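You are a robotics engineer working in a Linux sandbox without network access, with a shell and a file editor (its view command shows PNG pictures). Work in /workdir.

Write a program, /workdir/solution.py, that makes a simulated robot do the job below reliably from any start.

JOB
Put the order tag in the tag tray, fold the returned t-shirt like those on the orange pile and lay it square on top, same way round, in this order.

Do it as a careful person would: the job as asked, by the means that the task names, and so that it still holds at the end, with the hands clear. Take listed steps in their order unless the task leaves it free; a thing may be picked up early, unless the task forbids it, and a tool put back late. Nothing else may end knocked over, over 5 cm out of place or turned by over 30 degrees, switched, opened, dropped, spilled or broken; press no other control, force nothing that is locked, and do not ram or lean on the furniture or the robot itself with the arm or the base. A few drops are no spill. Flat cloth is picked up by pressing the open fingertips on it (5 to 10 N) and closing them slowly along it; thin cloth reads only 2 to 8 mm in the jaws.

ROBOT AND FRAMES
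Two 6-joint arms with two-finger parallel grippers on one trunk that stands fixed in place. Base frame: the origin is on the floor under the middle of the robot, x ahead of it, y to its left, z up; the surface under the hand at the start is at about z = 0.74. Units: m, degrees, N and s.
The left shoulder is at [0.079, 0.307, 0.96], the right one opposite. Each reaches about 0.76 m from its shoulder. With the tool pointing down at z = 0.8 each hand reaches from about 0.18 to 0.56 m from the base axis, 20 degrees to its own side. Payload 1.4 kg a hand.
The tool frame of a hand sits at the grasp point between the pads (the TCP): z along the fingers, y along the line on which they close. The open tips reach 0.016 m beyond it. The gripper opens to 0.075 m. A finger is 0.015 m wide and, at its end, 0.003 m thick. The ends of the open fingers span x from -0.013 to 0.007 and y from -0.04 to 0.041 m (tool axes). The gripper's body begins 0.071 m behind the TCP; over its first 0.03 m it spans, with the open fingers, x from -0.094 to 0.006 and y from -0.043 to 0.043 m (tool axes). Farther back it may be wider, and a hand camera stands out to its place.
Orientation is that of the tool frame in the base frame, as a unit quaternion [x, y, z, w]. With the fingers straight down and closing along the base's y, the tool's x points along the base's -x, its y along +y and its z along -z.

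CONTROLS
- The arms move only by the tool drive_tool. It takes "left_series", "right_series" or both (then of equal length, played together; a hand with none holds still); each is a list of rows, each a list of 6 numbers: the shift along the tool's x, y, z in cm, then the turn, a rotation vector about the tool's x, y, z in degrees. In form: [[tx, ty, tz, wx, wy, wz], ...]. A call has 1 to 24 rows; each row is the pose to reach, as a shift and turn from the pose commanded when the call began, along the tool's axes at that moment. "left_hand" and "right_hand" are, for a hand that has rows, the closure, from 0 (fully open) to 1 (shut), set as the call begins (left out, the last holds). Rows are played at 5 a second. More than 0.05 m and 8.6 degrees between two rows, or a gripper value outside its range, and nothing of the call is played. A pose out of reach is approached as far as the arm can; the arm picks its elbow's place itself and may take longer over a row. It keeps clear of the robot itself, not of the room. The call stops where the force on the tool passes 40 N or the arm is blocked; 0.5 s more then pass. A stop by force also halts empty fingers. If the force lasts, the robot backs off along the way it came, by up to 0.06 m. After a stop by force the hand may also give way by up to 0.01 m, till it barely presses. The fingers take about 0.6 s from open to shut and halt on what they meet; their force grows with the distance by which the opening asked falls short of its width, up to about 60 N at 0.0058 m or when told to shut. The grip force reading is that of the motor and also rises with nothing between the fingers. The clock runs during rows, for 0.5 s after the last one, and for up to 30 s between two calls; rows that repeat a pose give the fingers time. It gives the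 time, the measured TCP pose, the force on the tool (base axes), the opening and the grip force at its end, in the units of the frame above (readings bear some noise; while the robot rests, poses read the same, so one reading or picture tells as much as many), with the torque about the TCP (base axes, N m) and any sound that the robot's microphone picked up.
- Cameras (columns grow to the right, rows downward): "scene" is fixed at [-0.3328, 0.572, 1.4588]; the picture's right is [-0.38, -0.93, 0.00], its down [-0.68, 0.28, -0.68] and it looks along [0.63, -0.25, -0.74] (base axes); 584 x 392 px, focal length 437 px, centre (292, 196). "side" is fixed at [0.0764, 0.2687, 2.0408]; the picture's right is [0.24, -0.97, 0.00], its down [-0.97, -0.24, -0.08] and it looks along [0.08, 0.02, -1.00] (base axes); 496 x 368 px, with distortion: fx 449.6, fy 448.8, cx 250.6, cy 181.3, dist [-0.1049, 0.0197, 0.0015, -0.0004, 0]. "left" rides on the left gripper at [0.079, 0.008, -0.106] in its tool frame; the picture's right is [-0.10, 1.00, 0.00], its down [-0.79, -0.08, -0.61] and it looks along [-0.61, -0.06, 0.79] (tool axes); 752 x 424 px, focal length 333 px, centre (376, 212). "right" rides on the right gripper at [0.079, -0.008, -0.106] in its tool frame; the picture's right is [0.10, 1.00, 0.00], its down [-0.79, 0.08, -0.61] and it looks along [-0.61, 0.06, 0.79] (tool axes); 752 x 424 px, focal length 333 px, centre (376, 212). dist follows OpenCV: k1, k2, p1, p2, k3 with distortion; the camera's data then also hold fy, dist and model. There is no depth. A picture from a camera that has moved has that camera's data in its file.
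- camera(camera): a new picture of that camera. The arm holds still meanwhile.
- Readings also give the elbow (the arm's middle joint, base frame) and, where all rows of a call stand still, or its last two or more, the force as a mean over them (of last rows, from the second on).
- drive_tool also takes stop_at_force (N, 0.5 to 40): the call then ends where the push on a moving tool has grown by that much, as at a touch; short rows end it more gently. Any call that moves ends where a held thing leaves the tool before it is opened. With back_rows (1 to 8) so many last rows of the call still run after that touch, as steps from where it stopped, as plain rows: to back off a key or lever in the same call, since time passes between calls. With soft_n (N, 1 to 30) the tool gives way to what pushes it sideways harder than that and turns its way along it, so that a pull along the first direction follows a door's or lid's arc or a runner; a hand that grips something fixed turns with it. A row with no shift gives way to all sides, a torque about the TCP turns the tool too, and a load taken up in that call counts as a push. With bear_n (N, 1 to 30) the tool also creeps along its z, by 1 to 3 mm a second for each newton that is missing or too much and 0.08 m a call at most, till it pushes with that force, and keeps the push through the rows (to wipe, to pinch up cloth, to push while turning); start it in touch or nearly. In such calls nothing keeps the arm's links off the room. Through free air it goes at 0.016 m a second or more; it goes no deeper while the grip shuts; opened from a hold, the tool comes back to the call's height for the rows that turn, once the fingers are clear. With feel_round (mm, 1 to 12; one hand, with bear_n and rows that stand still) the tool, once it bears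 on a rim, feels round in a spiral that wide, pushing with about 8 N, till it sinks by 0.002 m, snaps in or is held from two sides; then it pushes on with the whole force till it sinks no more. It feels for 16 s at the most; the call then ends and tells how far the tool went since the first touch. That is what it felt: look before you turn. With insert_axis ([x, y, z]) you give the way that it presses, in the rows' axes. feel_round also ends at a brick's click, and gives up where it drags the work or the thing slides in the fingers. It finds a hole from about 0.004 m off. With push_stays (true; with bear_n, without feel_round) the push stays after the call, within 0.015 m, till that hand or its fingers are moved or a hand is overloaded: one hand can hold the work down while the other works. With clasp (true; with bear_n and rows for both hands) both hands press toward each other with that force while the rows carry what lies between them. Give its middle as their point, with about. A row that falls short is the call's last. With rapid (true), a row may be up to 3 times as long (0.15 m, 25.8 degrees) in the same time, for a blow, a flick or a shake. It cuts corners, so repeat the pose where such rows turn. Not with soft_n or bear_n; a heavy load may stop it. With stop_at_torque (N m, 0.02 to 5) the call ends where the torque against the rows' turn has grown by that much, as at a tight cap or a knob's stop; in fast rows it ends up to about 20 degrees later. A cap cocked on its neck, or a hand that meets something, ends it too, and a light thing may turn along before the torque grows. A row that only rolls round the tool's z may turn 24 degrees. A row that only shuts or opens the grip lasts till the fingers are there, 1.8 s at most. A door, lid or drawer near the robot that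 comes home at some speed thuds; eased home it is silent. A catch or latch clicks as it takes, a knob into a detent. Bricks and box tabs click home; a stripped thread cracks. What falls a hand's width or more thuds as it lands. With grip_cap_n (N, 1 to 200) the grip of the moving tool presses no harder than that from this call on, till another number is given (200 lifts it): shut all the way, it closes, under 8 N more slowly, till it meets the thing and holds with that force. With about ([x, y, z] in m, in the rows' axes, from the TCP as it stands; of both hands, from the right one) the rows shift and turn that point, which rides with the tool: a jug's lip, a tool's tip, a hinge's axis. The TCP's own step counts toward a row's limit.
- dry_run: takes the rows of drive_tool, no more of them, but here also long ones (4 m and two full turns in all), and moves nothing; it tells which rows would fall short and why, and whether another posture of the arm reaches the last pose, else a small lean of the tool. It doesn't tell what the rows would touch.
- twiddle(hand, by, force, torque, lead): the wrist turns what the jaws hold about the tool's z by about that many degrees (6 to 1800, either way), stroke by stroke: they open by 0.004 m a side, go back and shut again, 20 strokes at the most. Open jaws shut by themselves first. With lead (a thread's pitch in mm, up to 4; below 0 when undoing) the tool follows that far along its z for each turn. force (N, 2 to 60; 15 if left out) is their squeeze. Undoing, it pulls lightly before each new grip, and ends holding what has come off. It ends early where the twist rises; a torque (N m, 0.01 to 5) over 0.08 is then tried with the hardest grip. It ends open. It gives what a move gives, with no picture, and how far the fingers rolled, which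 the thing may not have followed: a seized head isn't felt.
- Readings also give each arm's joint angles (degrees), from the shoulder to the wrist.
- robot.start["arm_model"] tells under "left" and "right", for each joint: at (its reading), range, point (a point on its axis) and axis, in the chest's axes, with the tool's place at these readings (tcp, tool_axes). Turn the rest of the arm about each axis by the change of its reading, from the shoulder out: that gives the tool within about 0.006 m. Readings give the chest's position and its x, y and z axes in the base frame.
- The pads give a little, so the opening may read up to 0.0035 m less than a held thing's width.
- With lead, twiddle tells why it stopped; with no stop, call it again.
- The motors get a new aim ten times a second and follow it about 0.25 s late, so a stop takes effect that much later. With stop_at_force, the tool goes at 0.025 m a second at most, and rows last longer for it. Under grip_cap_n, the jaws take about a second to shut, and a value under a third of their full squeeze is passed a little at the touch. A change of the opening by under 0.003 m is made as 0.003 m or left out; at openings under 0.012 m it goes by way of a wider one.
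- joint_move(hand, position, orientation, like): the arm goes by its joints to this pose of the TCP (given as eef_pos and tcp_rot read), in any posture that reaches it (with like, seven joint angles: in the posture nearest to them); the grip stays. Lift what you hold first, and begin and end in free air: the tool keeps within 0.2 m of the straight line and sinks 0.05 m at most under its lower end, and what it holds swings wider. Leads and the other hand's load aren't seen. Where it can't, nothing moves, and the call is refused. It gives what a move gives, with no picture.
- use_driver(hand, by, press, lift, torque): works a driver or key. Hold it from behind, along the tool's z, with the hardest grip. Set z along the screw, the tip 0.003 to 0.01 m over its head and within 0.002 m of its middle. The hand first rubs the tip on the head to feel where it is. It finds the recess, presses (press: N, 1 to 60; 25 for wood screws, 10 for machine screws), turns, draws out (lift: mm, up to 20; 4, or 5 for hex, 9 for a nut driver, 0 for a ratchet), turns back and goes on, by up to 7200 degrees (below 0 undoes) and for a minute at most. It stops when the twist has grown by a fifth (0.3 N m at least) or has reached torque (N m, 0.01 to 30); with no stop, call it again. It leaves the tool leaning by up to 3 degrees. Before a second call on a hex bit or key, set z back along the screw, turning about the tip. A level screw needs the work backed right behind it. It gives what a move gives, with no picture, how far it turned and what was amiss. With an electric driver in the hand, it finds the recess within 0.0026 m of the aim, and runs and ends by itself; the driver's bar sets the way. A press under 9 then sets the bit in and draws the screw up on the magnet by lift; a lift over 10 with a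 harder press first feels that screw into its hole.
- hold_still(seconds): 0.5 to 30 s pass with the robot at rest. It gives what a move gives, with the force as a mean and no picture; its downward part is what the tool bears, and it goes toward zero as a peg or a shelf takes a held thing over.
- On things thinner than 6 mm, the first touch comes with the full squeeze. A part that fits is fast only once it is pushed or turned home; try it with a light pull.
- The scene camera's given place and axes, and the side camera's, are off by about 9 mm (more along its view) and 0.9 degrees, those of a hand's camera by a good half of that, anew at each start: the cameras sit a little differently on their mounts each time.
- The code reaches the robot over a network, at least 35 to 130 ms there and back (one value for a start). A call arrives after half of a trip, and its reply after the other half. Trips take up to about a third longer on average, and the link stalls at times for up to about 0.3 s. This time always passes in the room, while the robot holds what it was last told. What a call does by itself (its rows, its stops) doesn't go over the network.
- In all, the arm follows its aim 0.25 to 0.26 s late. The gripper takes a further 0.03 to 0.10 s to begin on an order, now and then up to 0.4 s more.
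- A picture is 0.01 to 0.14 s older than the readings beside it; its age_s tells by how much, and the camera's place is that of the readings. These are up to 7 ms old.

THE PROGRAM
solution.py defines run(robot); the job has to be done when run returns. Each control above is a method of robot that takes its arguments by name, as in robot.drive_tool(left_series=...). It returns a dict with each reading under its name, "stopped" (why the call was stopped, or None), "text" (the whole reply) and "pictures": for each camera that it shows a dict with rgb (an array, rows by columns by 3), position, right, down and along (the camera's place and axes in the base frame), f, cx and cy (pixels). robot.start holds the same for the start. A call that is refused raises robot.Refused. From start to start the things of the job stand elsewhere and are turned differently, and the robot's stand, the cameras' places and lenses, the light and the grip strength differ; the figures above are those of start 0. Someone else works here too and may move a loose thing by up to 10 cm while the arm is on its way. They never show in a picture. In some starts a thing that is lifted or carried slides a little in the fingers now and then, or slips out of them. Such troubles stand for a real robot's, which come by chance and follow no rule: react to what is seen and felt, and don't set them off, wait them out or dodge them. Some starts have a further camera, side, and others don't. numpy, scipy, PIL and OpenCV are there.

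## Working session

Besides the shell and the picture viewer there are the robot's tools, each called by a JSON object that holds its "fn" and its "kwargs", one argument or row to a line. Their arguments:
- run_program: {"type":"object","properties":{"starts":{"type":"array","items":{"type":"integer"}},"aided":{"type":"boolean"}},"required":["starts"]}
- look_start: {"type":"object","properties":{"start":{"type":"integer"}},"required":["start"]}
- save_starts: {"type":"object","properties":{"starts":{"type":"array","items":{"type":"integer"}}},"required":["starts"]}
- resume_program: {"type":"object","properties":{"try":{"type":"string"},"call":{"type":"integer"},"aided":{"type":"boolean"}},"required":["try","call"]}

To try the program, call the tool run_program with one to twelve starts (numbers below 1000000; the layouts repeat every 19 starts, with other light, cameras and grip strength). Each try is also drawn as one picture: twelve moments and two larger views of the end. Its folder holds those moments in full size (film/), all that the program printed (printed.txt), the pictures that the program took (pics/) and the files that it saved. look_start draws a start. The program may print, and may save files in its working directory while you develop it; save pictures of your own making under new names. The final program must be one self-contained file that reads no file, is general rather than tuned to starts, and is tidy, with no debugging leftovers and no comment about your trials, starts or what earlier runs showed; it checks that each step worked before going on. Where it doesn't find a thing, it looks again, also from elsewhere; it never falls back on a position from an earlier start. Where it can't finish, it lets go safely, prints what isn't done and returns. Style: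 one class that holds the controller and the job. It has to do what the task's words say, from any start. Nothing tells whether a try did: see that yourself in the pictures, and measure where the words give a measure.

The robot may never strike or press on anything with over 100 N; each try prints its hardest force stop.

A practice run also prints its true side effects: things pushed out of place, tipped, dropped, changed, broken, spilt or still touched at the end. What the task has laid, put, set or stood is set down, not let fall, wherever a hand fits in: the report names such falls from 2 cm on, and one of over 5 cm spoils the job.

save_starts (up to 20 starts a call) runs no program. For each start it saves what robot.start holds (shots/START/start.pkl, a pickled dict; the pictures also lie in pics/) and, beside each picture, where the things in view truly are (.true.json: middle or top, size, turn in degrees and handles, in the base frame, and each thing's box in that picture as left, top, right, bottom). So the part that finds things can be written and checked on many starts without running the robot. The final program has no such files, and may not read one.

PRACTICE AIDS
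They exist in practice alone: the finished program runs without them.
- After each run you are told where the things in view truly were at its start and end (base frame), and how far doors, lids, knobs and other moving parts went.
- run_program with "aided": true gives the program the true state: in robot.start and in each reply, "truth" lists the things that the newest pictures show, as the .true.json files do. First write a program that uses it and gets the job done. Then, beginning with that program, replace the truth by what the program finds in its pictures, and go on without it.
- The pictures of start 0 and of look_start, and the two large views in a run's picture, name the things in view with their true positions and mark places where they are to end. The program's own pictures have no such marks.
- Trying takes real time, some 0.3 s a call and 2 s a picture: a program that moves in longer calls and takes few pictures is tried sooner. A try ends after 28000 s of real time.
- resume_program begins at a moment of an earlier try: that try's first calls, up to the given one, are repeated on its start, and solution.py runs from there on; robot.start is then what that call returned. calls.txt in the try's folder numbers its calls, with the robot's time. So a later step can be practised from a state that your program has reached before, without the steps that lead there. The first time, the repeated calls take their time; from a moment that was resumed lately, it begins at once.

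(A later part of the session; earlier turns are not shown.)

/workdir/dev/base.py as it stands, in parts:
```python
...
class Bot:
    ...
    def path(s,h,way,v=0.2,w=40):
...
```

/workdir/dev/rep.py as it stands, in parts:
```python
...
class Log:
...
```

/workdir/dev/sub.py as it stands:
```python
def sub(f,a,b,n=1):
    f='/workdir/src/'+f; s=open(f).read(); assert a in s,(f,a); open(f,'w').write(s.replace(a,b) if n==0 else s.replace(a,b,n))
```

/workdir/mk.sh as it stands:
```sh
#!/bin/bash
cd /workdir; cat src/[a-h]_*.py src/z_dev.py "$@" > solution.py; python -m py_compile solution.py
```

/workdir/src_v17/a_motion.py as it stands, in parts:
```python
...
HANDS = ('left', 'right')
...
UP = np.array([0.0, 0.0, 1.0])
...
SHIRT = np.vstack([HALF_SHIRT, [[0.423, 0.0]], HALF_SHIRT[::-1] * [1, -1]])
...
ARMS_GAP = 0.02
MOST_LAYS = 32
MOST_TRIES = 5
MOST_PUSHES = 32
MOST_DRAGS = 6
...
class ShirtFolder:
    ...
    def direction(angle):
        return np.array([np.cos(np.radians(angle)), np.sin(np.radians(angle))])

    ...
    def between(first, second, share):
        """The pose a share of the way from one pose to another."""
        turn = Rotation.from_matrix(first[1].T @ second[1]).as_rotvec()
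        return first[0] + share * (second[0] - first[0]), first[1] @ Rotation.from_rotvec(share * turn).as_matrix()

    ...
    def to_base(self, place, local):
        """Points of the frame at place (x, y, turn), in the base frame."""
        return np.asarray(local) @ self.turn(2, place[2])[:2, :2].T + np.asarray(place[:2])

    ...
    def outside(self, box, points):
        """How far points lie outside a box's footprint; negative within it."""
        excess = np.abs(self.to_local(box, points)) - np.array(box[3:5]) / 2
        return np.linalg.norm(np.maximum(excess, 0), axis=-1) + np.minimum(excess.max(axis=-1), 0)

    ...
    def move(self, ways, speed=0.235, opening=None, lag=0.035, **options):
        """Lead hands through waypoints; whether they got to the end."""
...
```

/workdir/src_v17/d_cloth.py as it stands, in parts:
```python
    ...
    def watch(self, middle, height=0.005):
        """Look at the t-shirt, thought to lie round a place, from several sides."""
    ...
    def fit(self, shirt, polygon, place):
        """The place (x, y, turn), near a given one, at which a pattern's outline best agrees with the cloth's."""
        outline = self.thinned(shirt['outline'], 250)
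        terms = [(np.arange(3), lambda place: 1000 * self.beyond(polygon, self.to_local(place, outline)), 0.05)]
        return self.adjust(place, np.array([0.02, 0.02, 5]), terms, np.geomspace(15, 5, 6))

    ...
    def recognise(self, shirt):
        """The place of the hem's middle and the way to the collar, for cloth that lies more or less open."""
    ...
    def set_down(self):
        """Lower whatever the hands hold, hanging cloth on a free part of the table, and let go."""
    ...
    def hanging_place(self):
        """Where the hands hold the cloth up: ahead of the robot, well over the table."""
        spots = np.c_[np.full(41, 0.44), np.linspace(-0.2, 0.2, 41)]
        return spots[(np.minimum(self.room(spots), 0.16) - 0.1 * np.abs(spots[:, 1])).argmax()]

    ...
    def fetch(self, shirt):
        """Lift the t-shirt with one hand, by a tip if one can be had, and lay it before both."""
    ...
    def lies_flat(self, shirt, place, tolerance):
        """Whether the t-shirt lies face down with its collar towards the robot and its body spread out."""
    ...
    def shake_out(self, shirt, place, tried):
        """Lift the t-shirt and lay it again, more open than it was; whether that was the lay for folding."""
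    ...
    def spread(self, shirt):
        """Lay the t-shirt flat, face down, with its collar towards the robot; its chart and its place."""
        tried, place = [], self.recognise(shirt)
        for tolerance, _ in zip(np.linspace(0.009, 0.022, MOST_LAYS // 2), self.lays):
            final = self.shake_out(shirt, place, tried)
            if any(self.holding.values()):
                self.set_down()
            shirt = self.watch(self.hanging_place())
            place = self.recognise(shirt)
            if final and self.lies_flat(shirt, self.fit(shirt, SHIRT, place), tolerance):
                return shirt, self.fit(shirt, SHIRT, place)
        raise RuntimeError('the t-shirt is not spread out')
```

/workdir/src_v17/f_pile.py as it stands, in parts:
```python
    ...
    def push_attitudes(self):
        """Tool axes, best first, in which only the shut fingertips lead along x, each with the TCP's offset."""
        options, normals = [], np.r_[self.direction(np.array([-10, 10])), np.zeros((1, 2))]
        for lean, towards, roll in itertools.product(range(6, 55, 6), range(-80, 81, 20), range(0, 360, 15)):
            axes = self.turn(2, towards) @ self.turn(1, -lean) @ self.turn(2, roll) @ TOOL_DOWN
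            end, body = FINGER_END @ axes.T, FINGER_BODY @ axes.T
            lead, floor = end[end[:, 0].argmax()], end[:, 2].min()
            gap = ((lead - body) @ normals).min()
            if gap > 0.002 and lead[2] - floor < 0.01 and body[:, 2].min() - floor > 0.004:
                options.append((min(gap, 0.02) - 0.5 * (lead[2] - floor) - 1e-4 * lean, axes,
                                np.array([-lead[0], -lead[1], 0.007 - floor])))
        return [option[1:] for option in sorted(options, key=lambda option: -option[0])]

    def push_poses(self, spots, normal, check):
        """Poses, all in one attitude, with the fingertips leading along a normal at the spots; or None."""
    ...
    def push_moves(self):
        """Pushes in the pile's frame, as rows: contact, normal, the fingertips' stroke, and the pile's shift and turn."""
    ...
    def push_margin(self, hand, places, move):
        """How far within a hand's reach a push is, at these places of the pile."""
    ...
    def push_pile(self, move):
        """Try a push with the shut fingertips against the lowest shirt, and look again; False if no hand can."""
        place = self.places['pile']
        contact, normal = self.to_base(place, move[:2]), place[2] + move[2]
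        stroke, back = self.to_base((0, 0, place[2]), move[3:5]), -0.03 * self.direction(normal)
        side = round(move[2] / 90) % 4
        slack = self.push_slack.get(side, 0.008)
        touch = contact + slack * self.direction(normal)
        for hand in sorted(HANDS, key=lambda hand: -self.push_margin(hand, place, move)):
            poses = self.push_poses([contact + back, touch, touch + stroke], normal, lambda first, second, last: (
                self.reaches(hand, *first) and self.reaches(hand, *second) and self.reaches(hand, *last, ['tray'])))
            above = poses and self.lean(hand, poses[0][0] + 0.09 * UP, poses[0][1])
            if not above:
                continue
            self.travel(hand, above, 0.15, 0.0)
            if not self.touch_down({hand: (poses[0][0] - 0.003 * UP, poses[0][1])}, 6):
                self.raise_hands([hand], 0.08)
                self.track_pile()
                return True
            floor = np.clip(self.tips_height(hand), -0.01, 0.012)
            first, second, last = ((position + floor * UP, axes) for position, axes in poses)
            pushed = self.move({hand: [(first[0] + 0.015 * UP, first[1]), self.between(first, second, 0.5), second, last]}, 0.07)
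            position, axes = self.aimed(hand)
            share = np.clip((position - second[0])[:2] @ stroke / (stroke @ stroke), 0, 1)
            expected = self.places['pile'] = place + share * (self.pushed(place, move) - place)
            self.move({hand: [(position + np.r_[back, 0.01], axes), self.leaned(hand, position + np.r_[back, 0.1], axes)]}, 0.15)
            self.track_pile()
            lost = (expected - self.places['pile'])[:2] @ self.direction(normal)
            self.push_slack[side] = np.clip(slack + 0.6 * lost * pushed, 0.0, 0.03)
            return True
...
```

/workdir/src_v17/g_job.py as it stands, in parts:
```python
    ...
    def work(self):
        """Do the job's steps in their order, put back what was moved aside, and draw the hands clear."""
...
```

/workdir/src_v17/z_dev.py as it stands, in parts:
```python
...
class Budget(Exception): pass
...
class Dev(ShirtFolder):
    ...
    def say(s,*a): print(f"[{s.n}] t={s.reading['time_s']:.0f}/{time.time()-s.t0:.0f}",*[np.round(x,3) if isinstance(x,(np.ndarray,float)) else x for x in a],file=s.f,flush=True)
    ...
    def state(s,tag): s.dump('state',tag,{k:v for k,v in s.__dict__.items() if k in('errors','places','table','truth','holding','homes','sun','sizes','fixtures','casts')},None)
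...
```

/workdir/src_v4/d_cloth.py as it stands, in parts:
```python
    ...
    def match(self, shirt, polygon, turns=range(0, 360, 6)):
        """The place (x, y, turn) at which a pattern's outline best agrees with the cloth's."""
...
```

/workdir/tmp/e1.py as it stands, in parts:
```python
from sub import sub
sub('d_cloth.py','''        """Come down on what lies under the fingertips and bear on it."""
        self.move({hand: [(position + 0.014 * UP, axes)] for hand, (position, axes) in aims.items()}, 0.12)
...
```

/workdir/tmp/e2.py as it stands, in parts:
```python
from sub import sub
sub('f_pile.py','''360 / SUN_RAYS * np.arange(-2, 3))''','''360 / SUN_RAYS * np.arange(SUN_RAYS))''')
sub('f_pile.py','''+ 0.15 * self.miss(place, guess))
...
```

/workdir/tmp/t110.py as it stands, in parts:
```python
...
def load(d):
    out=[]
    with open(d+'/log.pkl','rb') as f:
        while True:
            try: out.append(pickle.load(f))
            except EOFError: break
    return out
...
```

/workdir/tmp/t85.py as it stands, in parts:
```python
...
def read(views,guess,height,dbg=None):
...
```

View /workdir/tmp/m.png

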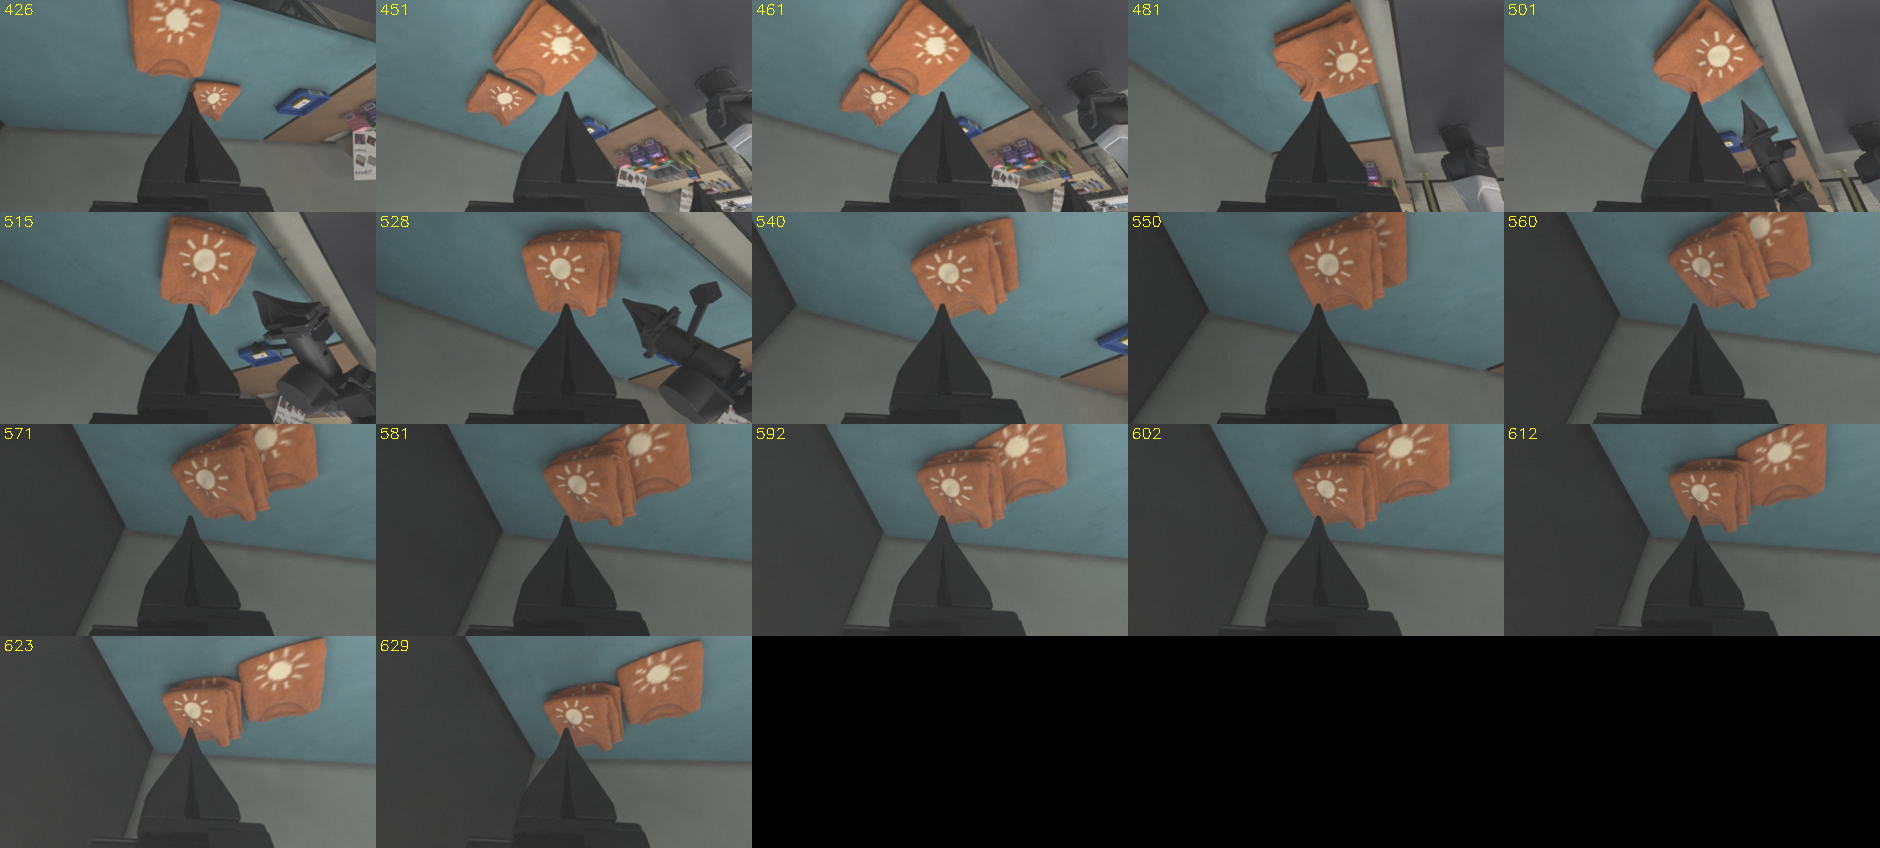

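View /workdir/tmp/m2.png

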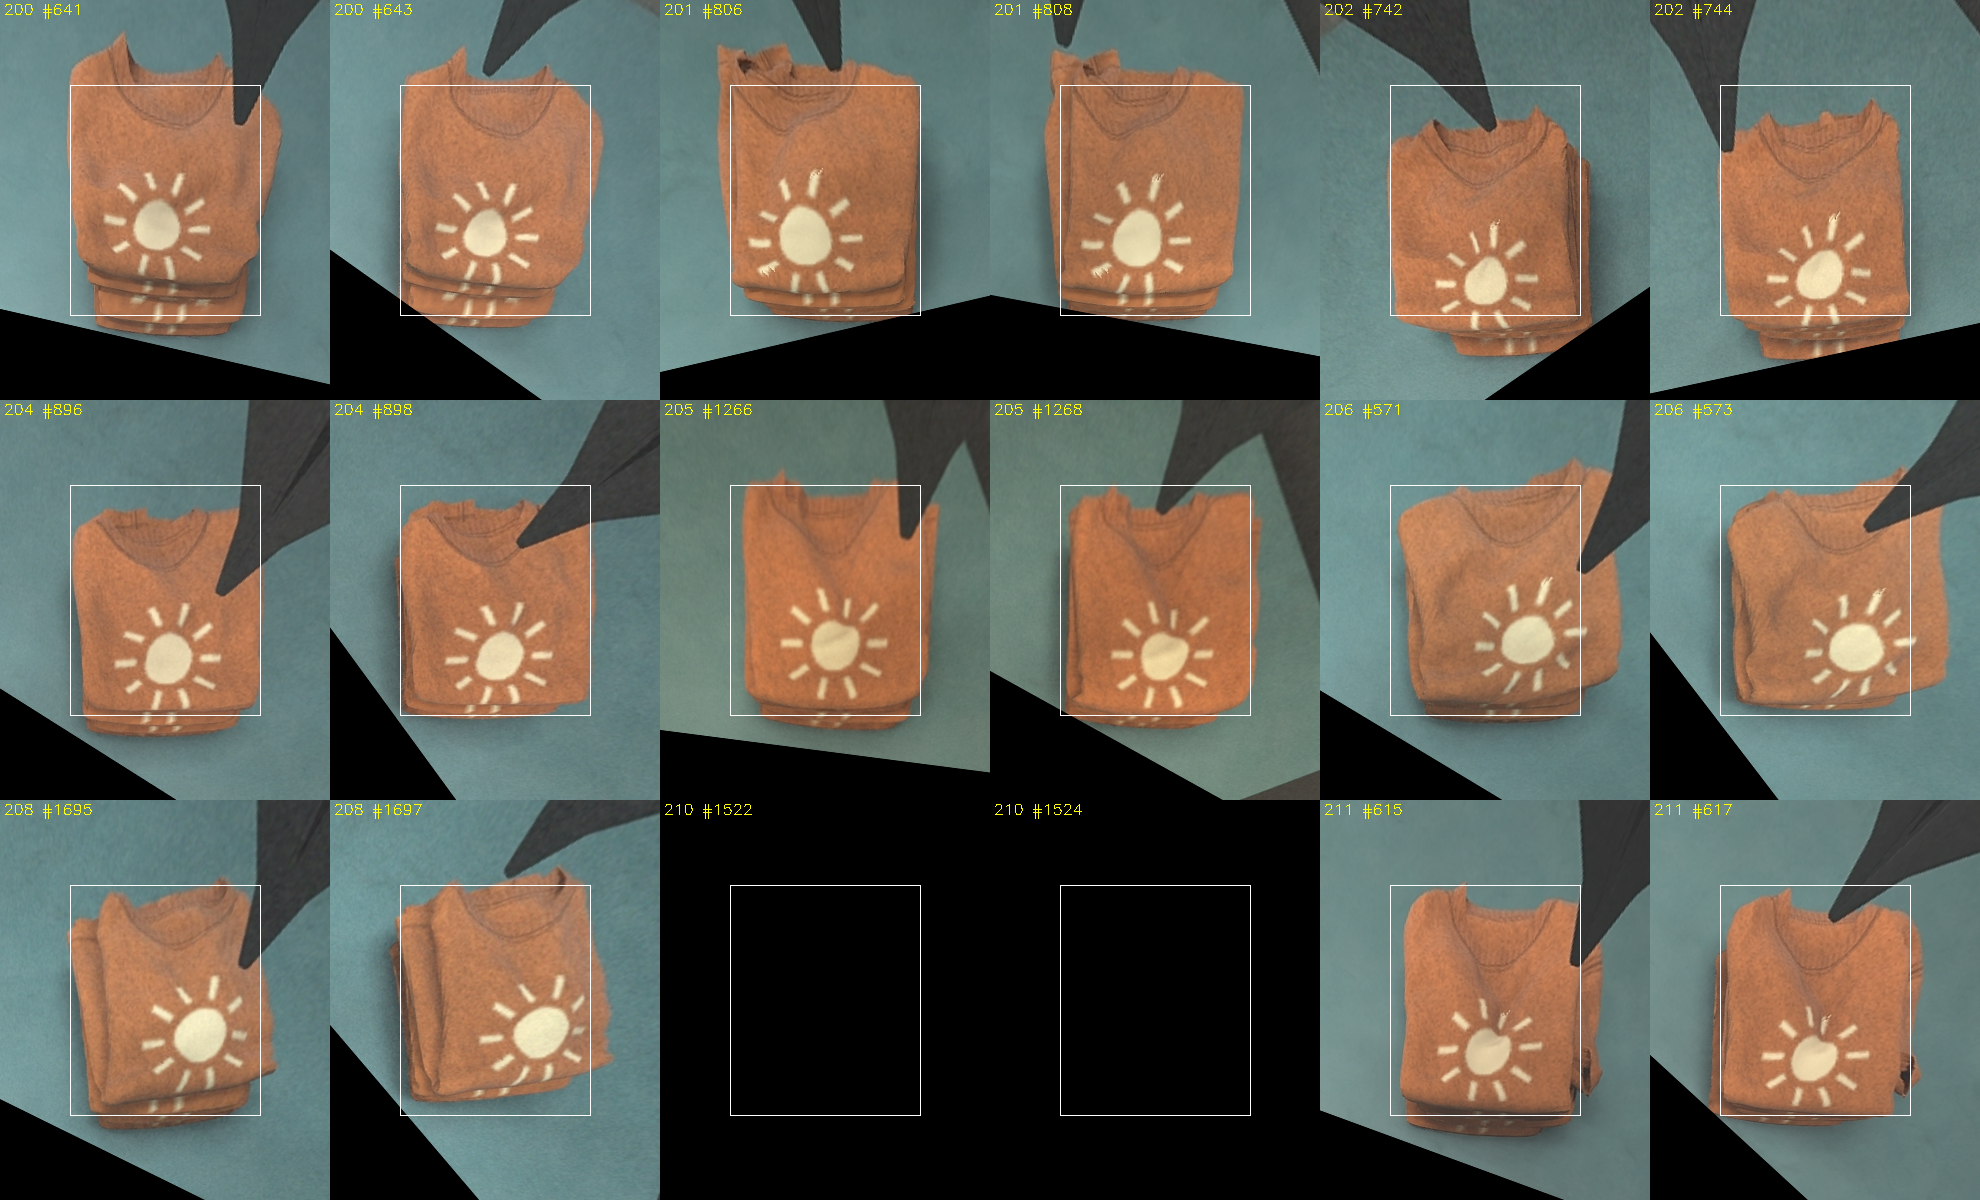

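View /workdir/tmp/m3.png

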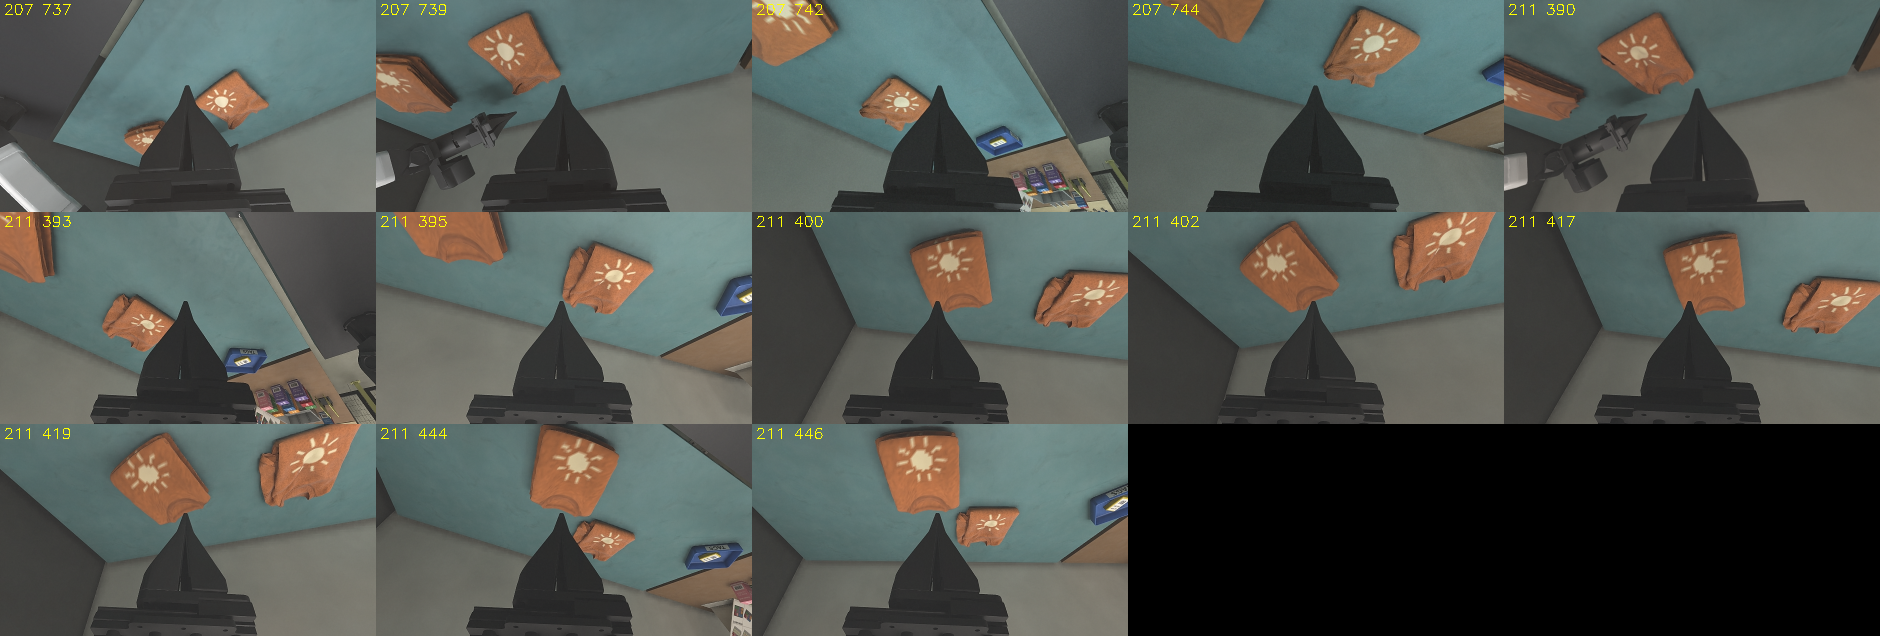

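```bash
cd /workdir; sed -n '/    def move(/,/^    def travel/p' src/a_motion.py | head -110; sed -n 88,112p src/a_motion.py; cat dev/rep.py; cat > tmp/t120.py <<'E'
import sys,glob,pickle,numpy as np,re,ast
sys.path.insert(0,'/workdir/dev')
from scipy.spatial.transform import Rotation as R
FE=np.array([[x,y,.016] for x in(-.013,.007) for y in(-.003,.003)])
rows=[]
for d in sorted(glob.glob('/workdir/runs/05[01]_start*')+glob.glob('/workdir/runs/049_start*')):
    try: tr=open(d+'/trace.txt').read().splitlines()
    except: continue
    P=[]
    for l in tr:
        m=re.match(r'\[(\d+)\].*pile guess.*(\[\[.*\]\])',l)
        if m:
            v=ast.literal_eval(m.group(2))
            if len(v)==2: P.append((int(m.group(1)),np.array(v[1][:2])-v[0][:2]))
    C={}
    f=open(d+'/log.pkl','rb')
    while 1:
        try: e=pickle.load(f)
        except: break
        if e[1]=='drive_tool': C[e[0]]=(e[2],e[3])
    for (n0,a),(n1,b) in zip(P,P[1:]):
        B=[n for n in range(n0,n1) if n in C and 'bear_n' in C[n][0]]
        if not B or n1-n0>18 or B[-1]+1 not in C: continue
        h='left' if 'left_series' in C[B[-1]][0] else 'right'
        def tip(n):
            r=C[n][1]; return (np.array(r[h+'_eef_pos'])+R.from_quat(r[h+'_tcp_rot']).apply(FE))[:,2].min()-.74
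        p=np.array(C[B[-1]+1][1][h+'_eef_pos'])
        rows.append((np.linalg.norm(b-a),d[-12:],n1,h,round(1000*tip(B[-1])),round(1000*(tip(B[-1]+1)-tip(B[-1]))),round(np.hypot(p[0]-.06,p[1]-(.3 if h=='left' else -.3)),2),C[B[-1]+1][1][h+'_wrist_force']))
print(len(rows)); A=np.array([(r[0],r[4],r[5]) for r in rows])
print('floor',np.percentile(A[:,1],[0,2,10,50,90,98,100]),'rise',np.percentile(A[:,2],[0,2,10,50,90,98,100]))
for lo,hi in((-20,0),(0,3),(3,6),(6,9),(9,12),(12,40)):
    k=(A[:,2]>=lo)&(A[:,2]<hi); print(lo,hi,k.sum(),A[k,0].mean().round(1) if k.any() else '', np.mean([r[7][2] for r,x in zip(rows,k) if x]).round(1) if k.any() else '')
for r in sorted(rows,key=lambda r:-r[0])[:14]: print(round(r[0]),*r[1:])
E
timeout 100 python tmp/t120.py
```

```text
    def move(self, ways, speed=0.235, opening=None, lag=0.035, **options):
        """Lead hands through waypoints; whether they got to the end."""
        rows = self.rows_through(ways, speed)
        if speed > 0.24:
            options['rapid'] = True
        for start in range(0, len(next(iter(rows.values()))), 24):
            arguments = dict(options)
            for hand, poses in rows.items():
                position, axes = self.command[hand]
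                poses = [self.chain(hand, self.readings_for(hand, *pose))[2] for pose in poses[start:start + 24]]
                arguments[hand + '_series'] = [
                    [*(100 * axes.T @ (spot - position)).tolist(),
                     *Rotation.from_matrix(axes.T @ turned).as_rotvec(degrees=True).tolist()] for spot, turned in poses]
                if opening is not None:
                    arguments[hand + '_hand'] = 1 - opening / FULL_OPENING
                self.command[hand] = poses[-1]
            stopped = self.call('drive_tool', **arguments)['stopped']
            if not all([self.keep_track(hand, stopped, 'bear_n' in options, lag) for hand in rows]):
                return False
        return True

    def keep_track(self, hand, stopped, bearing, lag):
        """Square the remembered command with the readings; False if the call fell short."""
        command, read = self.command[hand], self.read_pose(hand)
        if bearing and not stopped:
            way = command[1][:, 2]
            self.command[hand] = command[0] + way * (way @ (read[0] - command[0]) + 0.005), command[1]
        elif stopped or np.linalg.norm(command[0] - read[0]) > lag or self.angle_between(command[1], read[1]) > 290 * lag:
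            self.command[hand] = read
            return False
        elif not self.holding[hand] and read[0][2] > TABLE_Z + 0.05:
            self.command[hand] = self.between(command, read, 0.2)
        return True

    def set_jaws(self, hands, opening, **options):
        return self.move({hand: [self.aimed(hand)] for hand in hands}, opening=opening, **options)

    def way_over(self, hand, goal, height):
        """Waypoints to a pose: up to a height, round the shoulder and down."""
        start = self.aimed(hand)
        ends = [self.lean(hand, np.array([*pose[0][:2], max(pose[0][2], TABLE_Z + height)]), pose[1]) or pose
                for pose in (start, goal)]
        first, last = (self.joints_for(hand, *pose) for pose in ends)
        way = [ends[0]]
        for share in (0.25, 0.5, 0.75):
            position, axes = self.chain(hand, first + share * (last - first))[2]
            position[2] = max(position[2], TABLE_Z + height)
            way.append(self.leaned(hand, position, axes))
        return [pose for pose, before in zip(way + [ends[1], goal], [start] + way + [ends[1]])
                if pose is goal or np.linalg.norm(pose[0] - before[0]) > 0.002
                or self.angle_between(pose[1], before[1]) > 1]

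    def gap_on_way(self, hand, way, still):
        """The least room that a hand's way leaves to the other arm, which stays at a pose."""
        return self.least_gap({hand: [self.aimed(hand), *way], self.other(hand): [still]})

    def is_clear(self, hand, way):
        """Whether a hand's way leaves the other arm enough room, or no less than it has."""
        now = {hand: self.aimed(hand) for hand in HANDS}
        return self.gap_on_way(hand, way, now[self.other(hand)]) > min(0.04, max(self.arms_gap(now) - 0.003, 0.012))

    def step_apart(self):
        """Move both hands a little, never downward, so that the arms get more room."""
        now, options = {hand: self.aimed(hand) for hand in HANDS}, []
        for _ in range(60):
            ways = {hand: [pose, self.lean(hand, pose[0] + self.chance.uniform((-0.06, -0.06, 0.01), 0.06), pose[1])]
                    for hand, pose in now.items()}
            if all(way[1] and self.angle_between(way[0][1], way[1][1]) < 25 for way in ways.values()):
                goal = {hand: way[1] for hand, way in ways.items()}
                options.append((min(self.least_gap(ways), 0.05) + 0.5 * min(self.arms_gap(goal), 0.08), goal))
        if options:
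            self.move({hand: [pose] for hand, pose in max(options, key=lambda option: option[0])[1].items()}, 0.15)

    def travel(self, hand, goal, height=0.13, opening=None, speed=0.4):
class ShirtFolder:
    """Two-armed controller and the job that it does."""

    def __init__(self, robot):
        self.robot = robot
        self.reading = robot.start
        self.command = {hand: self.read_pose(hand) for hand in HANDS}
        self.holding = dict.fromkeys(HANDS, False)
        self.fixed_cameras = [name for name in robot.start['pictures'] if name not in HANDS]
        self.casts = {name: self.cast_of(picture['rgb']) for name, picture in robot.start['pictures'].items()}
        self.errors = {name: np.zeros(len(self.doubts(name))) for name in (*HANDS, *self.fixed_cameras)}
        self.places = {}
        self.sizes = dict(SIZES)
        self.sun = np.array(PILE_SUN)  # the place of the topmost print, in the pile's frame
        self.homes = {}  # where the things stood that have been moved aside
        self.push_slack = {}  # per side of the pile, how much of a push's stroke is lost
        self.lays = iter(range(MOST_LAYS))
        self.leniencies = itertools.count(0.0, 0.003)
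        self.leniency = 0.0  # added to the tolerances for the folds; it grows with every new beginning
        self.table = None
        self.fixtures = ROBOT_PARTS
        self.chance = np.random.default_rng(0)

    # ------------------------------------------------------------------ geometry

"""offline access to a logged try"""
import sys; sys.path.insert(0,'/workdir/dev')
from fake import *
import glob
np.set_printoptions(precision=3,suppress=True,linewidth=200)
M=module()
def entries(d):
    out=[]
    with open(d+'/log.pkl','rb') as f:
        while True:
            try: out.append(pickle.load(f))
            except EOFError: return out
class One:
    def __init__(s,start): s.start=start
    def camera(s,camera): return s.next
class Log:
    def __init__(s,d,state=None):
        s.E=entries(d); st=dict(s.E[0][3]); st['pictures']={c:{'rgb':cv2.imread(f'{d}/pics/000_{c}.png')[:,:,::-1]} for c in s.E[0][4] if os.path.exists(f'{d}/pics/000_{c}.png')}; s.rob=One(st); s.b=M.ShirtFolder(s.rob)
        s.states=[(e[0],e[2],e[3]) for e in s.E if e[1]=='state']; s.shots=[e[0] for e in s.E if e[1]=='camera']; s.by={e[0]:e for e in s.E if e[1] not in('state','start','data')}
        s.data=[(e[0],e[2],e[3]) for e in s.E if e[1]=='data']
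        s.truth={}
        for e in s.by.values():
            for t in e[3].get('truth') or []:
                if not(t['name'].startswith('folded') and t['centre'][2]<0.785): s.truth.setdefault(t['name'],t)
        if state is not None: s.use(state)
    def use(s,i):
        for k,v in s.states[i][2].items():
            if k!='truth': setattr(s.b,k,v)
        s.b.errors={k:np.r_[v,np.zeros(17)][:17] for k,v in s.b.errors.items()}
    def view(s,n):
        s.b.reading=([s.rob.start]+[x[3] for k,x in s.by.items() if k<n and 'left_eef_pos' in x[3]])[-1]
        e=s.by[n]; c=e[2]['camera']; r=dict(e[3]); p=dict(r['pictures'][c]); p['rgb']=cv2.imdecode(p['rgb'],1)[:,:,::-1].copy(); r['pictures']={c:p}; s.rob.next=r
        v=s.b.shoot(c); v['n']=n; v['truth']=r.get('truth'); return v
    def views(s,a=0,b=1e9): return [s.view(n) for n in s.shots if a<=n<=b]
PAL=np.array([[60,60,60],[130,130,60],[255,60,0],[0,110,255],[0,255,255],[200,230,255]],'u1')
def tile(T,cols):
    h=max(t.shape[0] for t in T); w=max(t.shape[1] for t in T); T=[np.pad(t,((0,h-t.shape[0]),(0,w-t.shape[1]),(0,0))) for t in T]
    while len(T)%cols: T.append(0*T[0])
    return np.vstack([np.hstack(T[i:i+cols]) for i in range(0,len(T),cols)])
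def save(T,cols,scale=1,name='m'):
    im=tile(T,cols); cv2.imwrite(f'/workdir/tmp/{name}.png',cv2.resize(im,None,fx=scale,fy=scale,interpolation=cv2.INTER_AREA))
151
floor [-16. -11.  -6.  -2.   6.  11.  17.] rise [ 1.  2.  4. 10. 16. 20. 21.]
-20 0 0  
0 3 4 1.7 -1.6
3 6 22 1.6 -1.2
6 9 38 1.7 -0.3
9 12 31 1.7 1.0
12 40 56 2.9 3.5
13 051_start131 516 right -6 8 0.33 [-1.6, 1.0, 2.2]
12 051_start130 490 left 2 14 0.36 [-0.3, 3.5, 5.4]
8 049_start114 632 left 3 16 0.6 [-2.8, 2.7, 3.8]
8 049_start116 409 left 2 16 0.43 [-0.8, 2.2, 4.5]
7 051_start124 569 right 4 12 0.36 [-2.1, -2.0, 0.6]
6 049_start114 594 left -4 11 0.36 [-3.0, 0.4, 1.7]
6 051_start126 577 right -4 13 0.41 [-3.0, 0.2, 3.4]
6 051_start128 489 left 6 17 0.39 [0.2, 2.5, 4.1]
5 049_start116 422 left 0 16 0.51 [-1.6, 1.9, 1.6]
4 051_start130 503 left 3 17 0.37 [0.7, -0.4, -0.1]
4 051_start132 571 left 0 14 0.46 [-1.6, 3.7, 3.0]
4 049_start117 926 left 3 14 0.44 [-2.2, 2.7, 3.5]
4 051_start129 427 right 4 13 0.39 [-0.8, -2.7, 0.4]
4 049_start116 396 left 1 13 0.35 [-1.5, 2.5, 2.9]
```

```bash
cd /workdir; tail -1 runs/053_start178/trace.txt; tail -qn1 runs/051_start1*/trace.txt | tr '\n' ' '; cd dev; cat > ../tmp/e120.py <<'E'
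from sub import sub
sub('a_motion.py','''MOST_LAYS = 32
MOST_TRIES = 5
''','''MOST_LAYS = 64
LAYS_A_TRY = 20
MOST_TRIES = 8
''')
sub('a_motion.py','itertools.count(0.0, 0.003)','itertools.count(0.0, 0.002)')
sub('d_cloth.py','''        tried, place = [], self.recognise(shirt)
        for tolerance, _ in zip(np.linspace(0.009, 0.022, MOST_LAYS // 2), self.lays):
            final = self.shake_out(shirt, place, tried)
            if any(self.holding.values()):
                self.set_down()
            shirt = self.watch(self.hanging_place())
            place = self.recognise(shirt)
            if final and self.lies_flat(shirt, self.fit(shirt, SHIRT, place), tolerance):
                return shirt, self.fit(shirt, SHIRT, place)
''','''        tried, place, idle, rumpled = [], self.recognise(shirt), 0, 0
        for count, _ in zip(range(LAYS_A_TRY), self.lays):
            if idle >= 2 or rumpled >= 3:
                # Holds that get nowhere are not repeated: hung from one hand, the cloth falls anew.
                self.fetch(shirt)
                tried, final, rumpled = [], False, 0
            else:
                final = self.shake_out(shirt, place, tried)
            if any(self.holding.values()):
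                self.set_down()
            before, shirt = shirt['mask'], self.watch(self.hanging_place())
            place = self.recognise(shirt)
            tolerance = min(0.009 + 0.0009 * count, 0.018 + self.leniency / 2)
            if final and self.lies_flat(shirt, self.fit(shirt, SHIRT, place), tolerance):
                return shirt, self.fit(shirt, SHIRT, place)
            unmoved = not final and (before & shirt['mask']).sum() > 0.88 * (before | shirt['mask']).sum()
            idle, rumpled = idle + 1 if unmoved else 0, rumpled + final
''')
sub('f_pile.py','0.007 - floor','0.004 - floor')
sub('f_pile.py','''        stroke, back = self.to_base((0, 0, place[2]), move[3:5]), -0.03 * self.direction(normal)
        side = round(move[2] / 90) % 4
''','''        stroke, side = self.to_base((0, 0, place[2]), move[3:5]), round(move[2] / 90) % 4
''')
sub('f_pile.py','''        for hand in sorted(HANDS, key=lambda hand: -self.push_margin(hand, place, move)):
            poses = self.push_poses([contact + back, touch, touch + stroke], normal, lambda first, second, last: (
''','''        for hand, run_up in itertools.product(sorted(HANDS, key=lambda hand: -self.push_margin(hand, place, move)), (0.05, 0.03)):
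            back = -run_up * self.direction(normal)
            if self.outside(self.table, contact + back) > -0.006:
                continue
            poses = self.push_poses([contact + back, touch, touch + stroke], normal, lambda first, second, last: (
''')
sub('f_pile.py','''[(first[0] + 0.015 * UP, first[1]), self.between(first, second, 0.5), second, last]''','''[(first[0] + 0.015 * UP, first[1]), self.between(first, second, 0.4), second, last]''')
E
PYTHONPATH=.:$PYTHONPATH python ../tmp/e120.py; cd ..; sed -n '/    def reaches/,/^$/p;/    def within_joints/,/^$/p' src/a_motion.py; diff -r src src_v17 | grep -c '^[<>]'
```

```text
[196] t=225/175 end
[1021] t=1501/3746 end [695] t=1089/2510 end [1151] t=1732/4063 end [589] t=848/1830 end [600] t=885/1781 end [615] t=934/2140 end [538] t=794/1762 end [678] t=1001/2375 end [842] t=1321/2958 end [653] t=922/2291 end [1129] t=1632/4083 end [1151] t=1738/3728 end     def within_joints(self, hand, position, axes):
        joints = self.readings_for(hand, position, axes)
        return (joints > JOINT_LOW).all() and (joints < JOINT_HIGH).all()

    def reaches(self, hand, position, axes, things=('tray', 'pile')):
        """Whether the arm can take a pose with its gripper's body clear of the room."""
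        if not self.within_joints(hand, position, axes):
            return False
        centres, radii = position + TOOL_BALLS[:, :3] @ axes.T, TOOL_BALLS[:, 3]
        if (centres[:, 2] - radii).min() < TABLE_Z + 0.008:
            return False
        for box in self.fixtures + self.obstacles(things):
            rise = np.maximum(0, np.maximum(centres[:, 2] - box[6], box[5] - centres[:, 2]))
            if (rise < radii + 0.005).any() and (
                    np.hypot(np.maximum(self.outside(box, centres), 0), rise) < radii + 0.005).any():
                return False
        return True

35
```

```bash
cd /workdir; cp -r src src_v18; cat src/[a-i]_*.py > solution_final.py; python -m py_compile solution_final.py && cat > src/x17.py <<'E'
BUDGET=999; CALLS=1400
import calendar
STOP_AT=calendar.timegm((time.gmtime().tm_year,12,25,22,17,0))
_call=Dev.call
def capped(s,control,**k):
    if time.time()>STOP_AT or time.time()-s.t0>4050: raise Budget()
    return _call(s,control,**k)
Dev.call=capped
def run(robot):
    s=Dev(robot)
    try: s.work()
    except Exception: s.say(traceback.format_exc()); raise
    s.state('end'); s.say('end')
E
./mk.sh src/x17.py; python - <<'E'
import time,calendar
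print((calendar.timegm((time.gmtime().tm_year,12,25,22,17,0))-time.time())/60)
E
cd dev; cat > ../tmp/t121.py <<'E'
from rep import *
L=Log('/workdir/runs/051_start124',-1); b=L.b
calls=[]
b.travel=lambda *a,**k: calls.append(('travel',a[0],a[1][0]))
b.touch_down=lambda *a: True
b.move=lambda w,*a,**k: calls.append(('move',{h:np.array([p[0] for p in x]) for h,x in w.items()})) or True
b.track_pile=lambda *a: None
b.places['pile']=np.array([0.4,-0.1,0.]); p=b.places['pile'].copy(); ok=0
for m in b.push_moves[::9]:
    b.places['pile']=p.copy(); ok+=b.push_pile(m)
print(ok,len(b.push_moves[::9]),calls[-3:])
E
OMP_NUM_THREADS=1 timeout 40 python ../tmp/t121.py
```

```text
67.67474068800608
Traceback (most recent call last):
  File "/workdir/dev/../tmp/t121.py", line 1, in <module>
    from rep import *
ModuleNotFoundError: No module named 'rep'
```

```bash
cd /workdir/dev; grep -n "def module" -A8 fake.py; PYTHONPATH=.:$PYTHONPATH OMP_NUM_THREADS=1 timeout 40 python ../tmp/t121.py; tail -15 ../solution.py
```

```text
4:def module():
5-    spec=importlib.util.spec_from_file_location('sol','/workdir/solution.py'); m=importlib.util.module_from_spec(spec); spec.loader.exec_module(m); return m
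6-class Fake:
7-    class Refused(Exception): pass
8-    def __init__(s,start): s.start=start; s.r=dict(start); s.t=0
9-    def drive_tool(s,**k):
10-        for h in('left','right'):
11-            if h+'_series' in k:
12-                rows=np.array(k[h+'_series']); assert 1<=len(rows)<=24
8 17 [('travel', 'left', array([0.457, 0.059, 0.848])), ('move', {'left': array([[ 0.457,  0.059,  0.785],
       [ 0.456,  0.036,  0.77 ],
       [ 0.454,  0.001,  0.77 ],
       [ 0.454, -0.019,  0.77 ]])}), ('move', {'left': array([[0.341, 0.265, 0.983],
       [0.341, 0.265, 1.073]])})]
    s.errors={k:np.array(v) for k,v in errors.items()}; s.places={k:np.array(v) for k,v in places.items()}; s.table=np.array(table)
    s.fixed_cameras=[k for k in errors if k not in HANDS]; s.fixtures=[*ROBOT_PARTS,s.wall()]; s.state('restored')
BUDGET=999; CALLS=1400
import calendar
STOP_AT=calendar.timegm((time.gmtime().tm_year,12,25,22,17,0))
_call=Dev.call
def capped(s,control,**k):
    if time.time()>STOP_AT or time.time()-s.t0>4050: raise Budget()
    return _call(s,control,**k)
Dev.call=capped
def run(robot):
    s=Dev(robot)
    try: s.work()
    except Exception: s.say(traceback.format_exc()); raise
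    s.state('end'); s.say('end')
```

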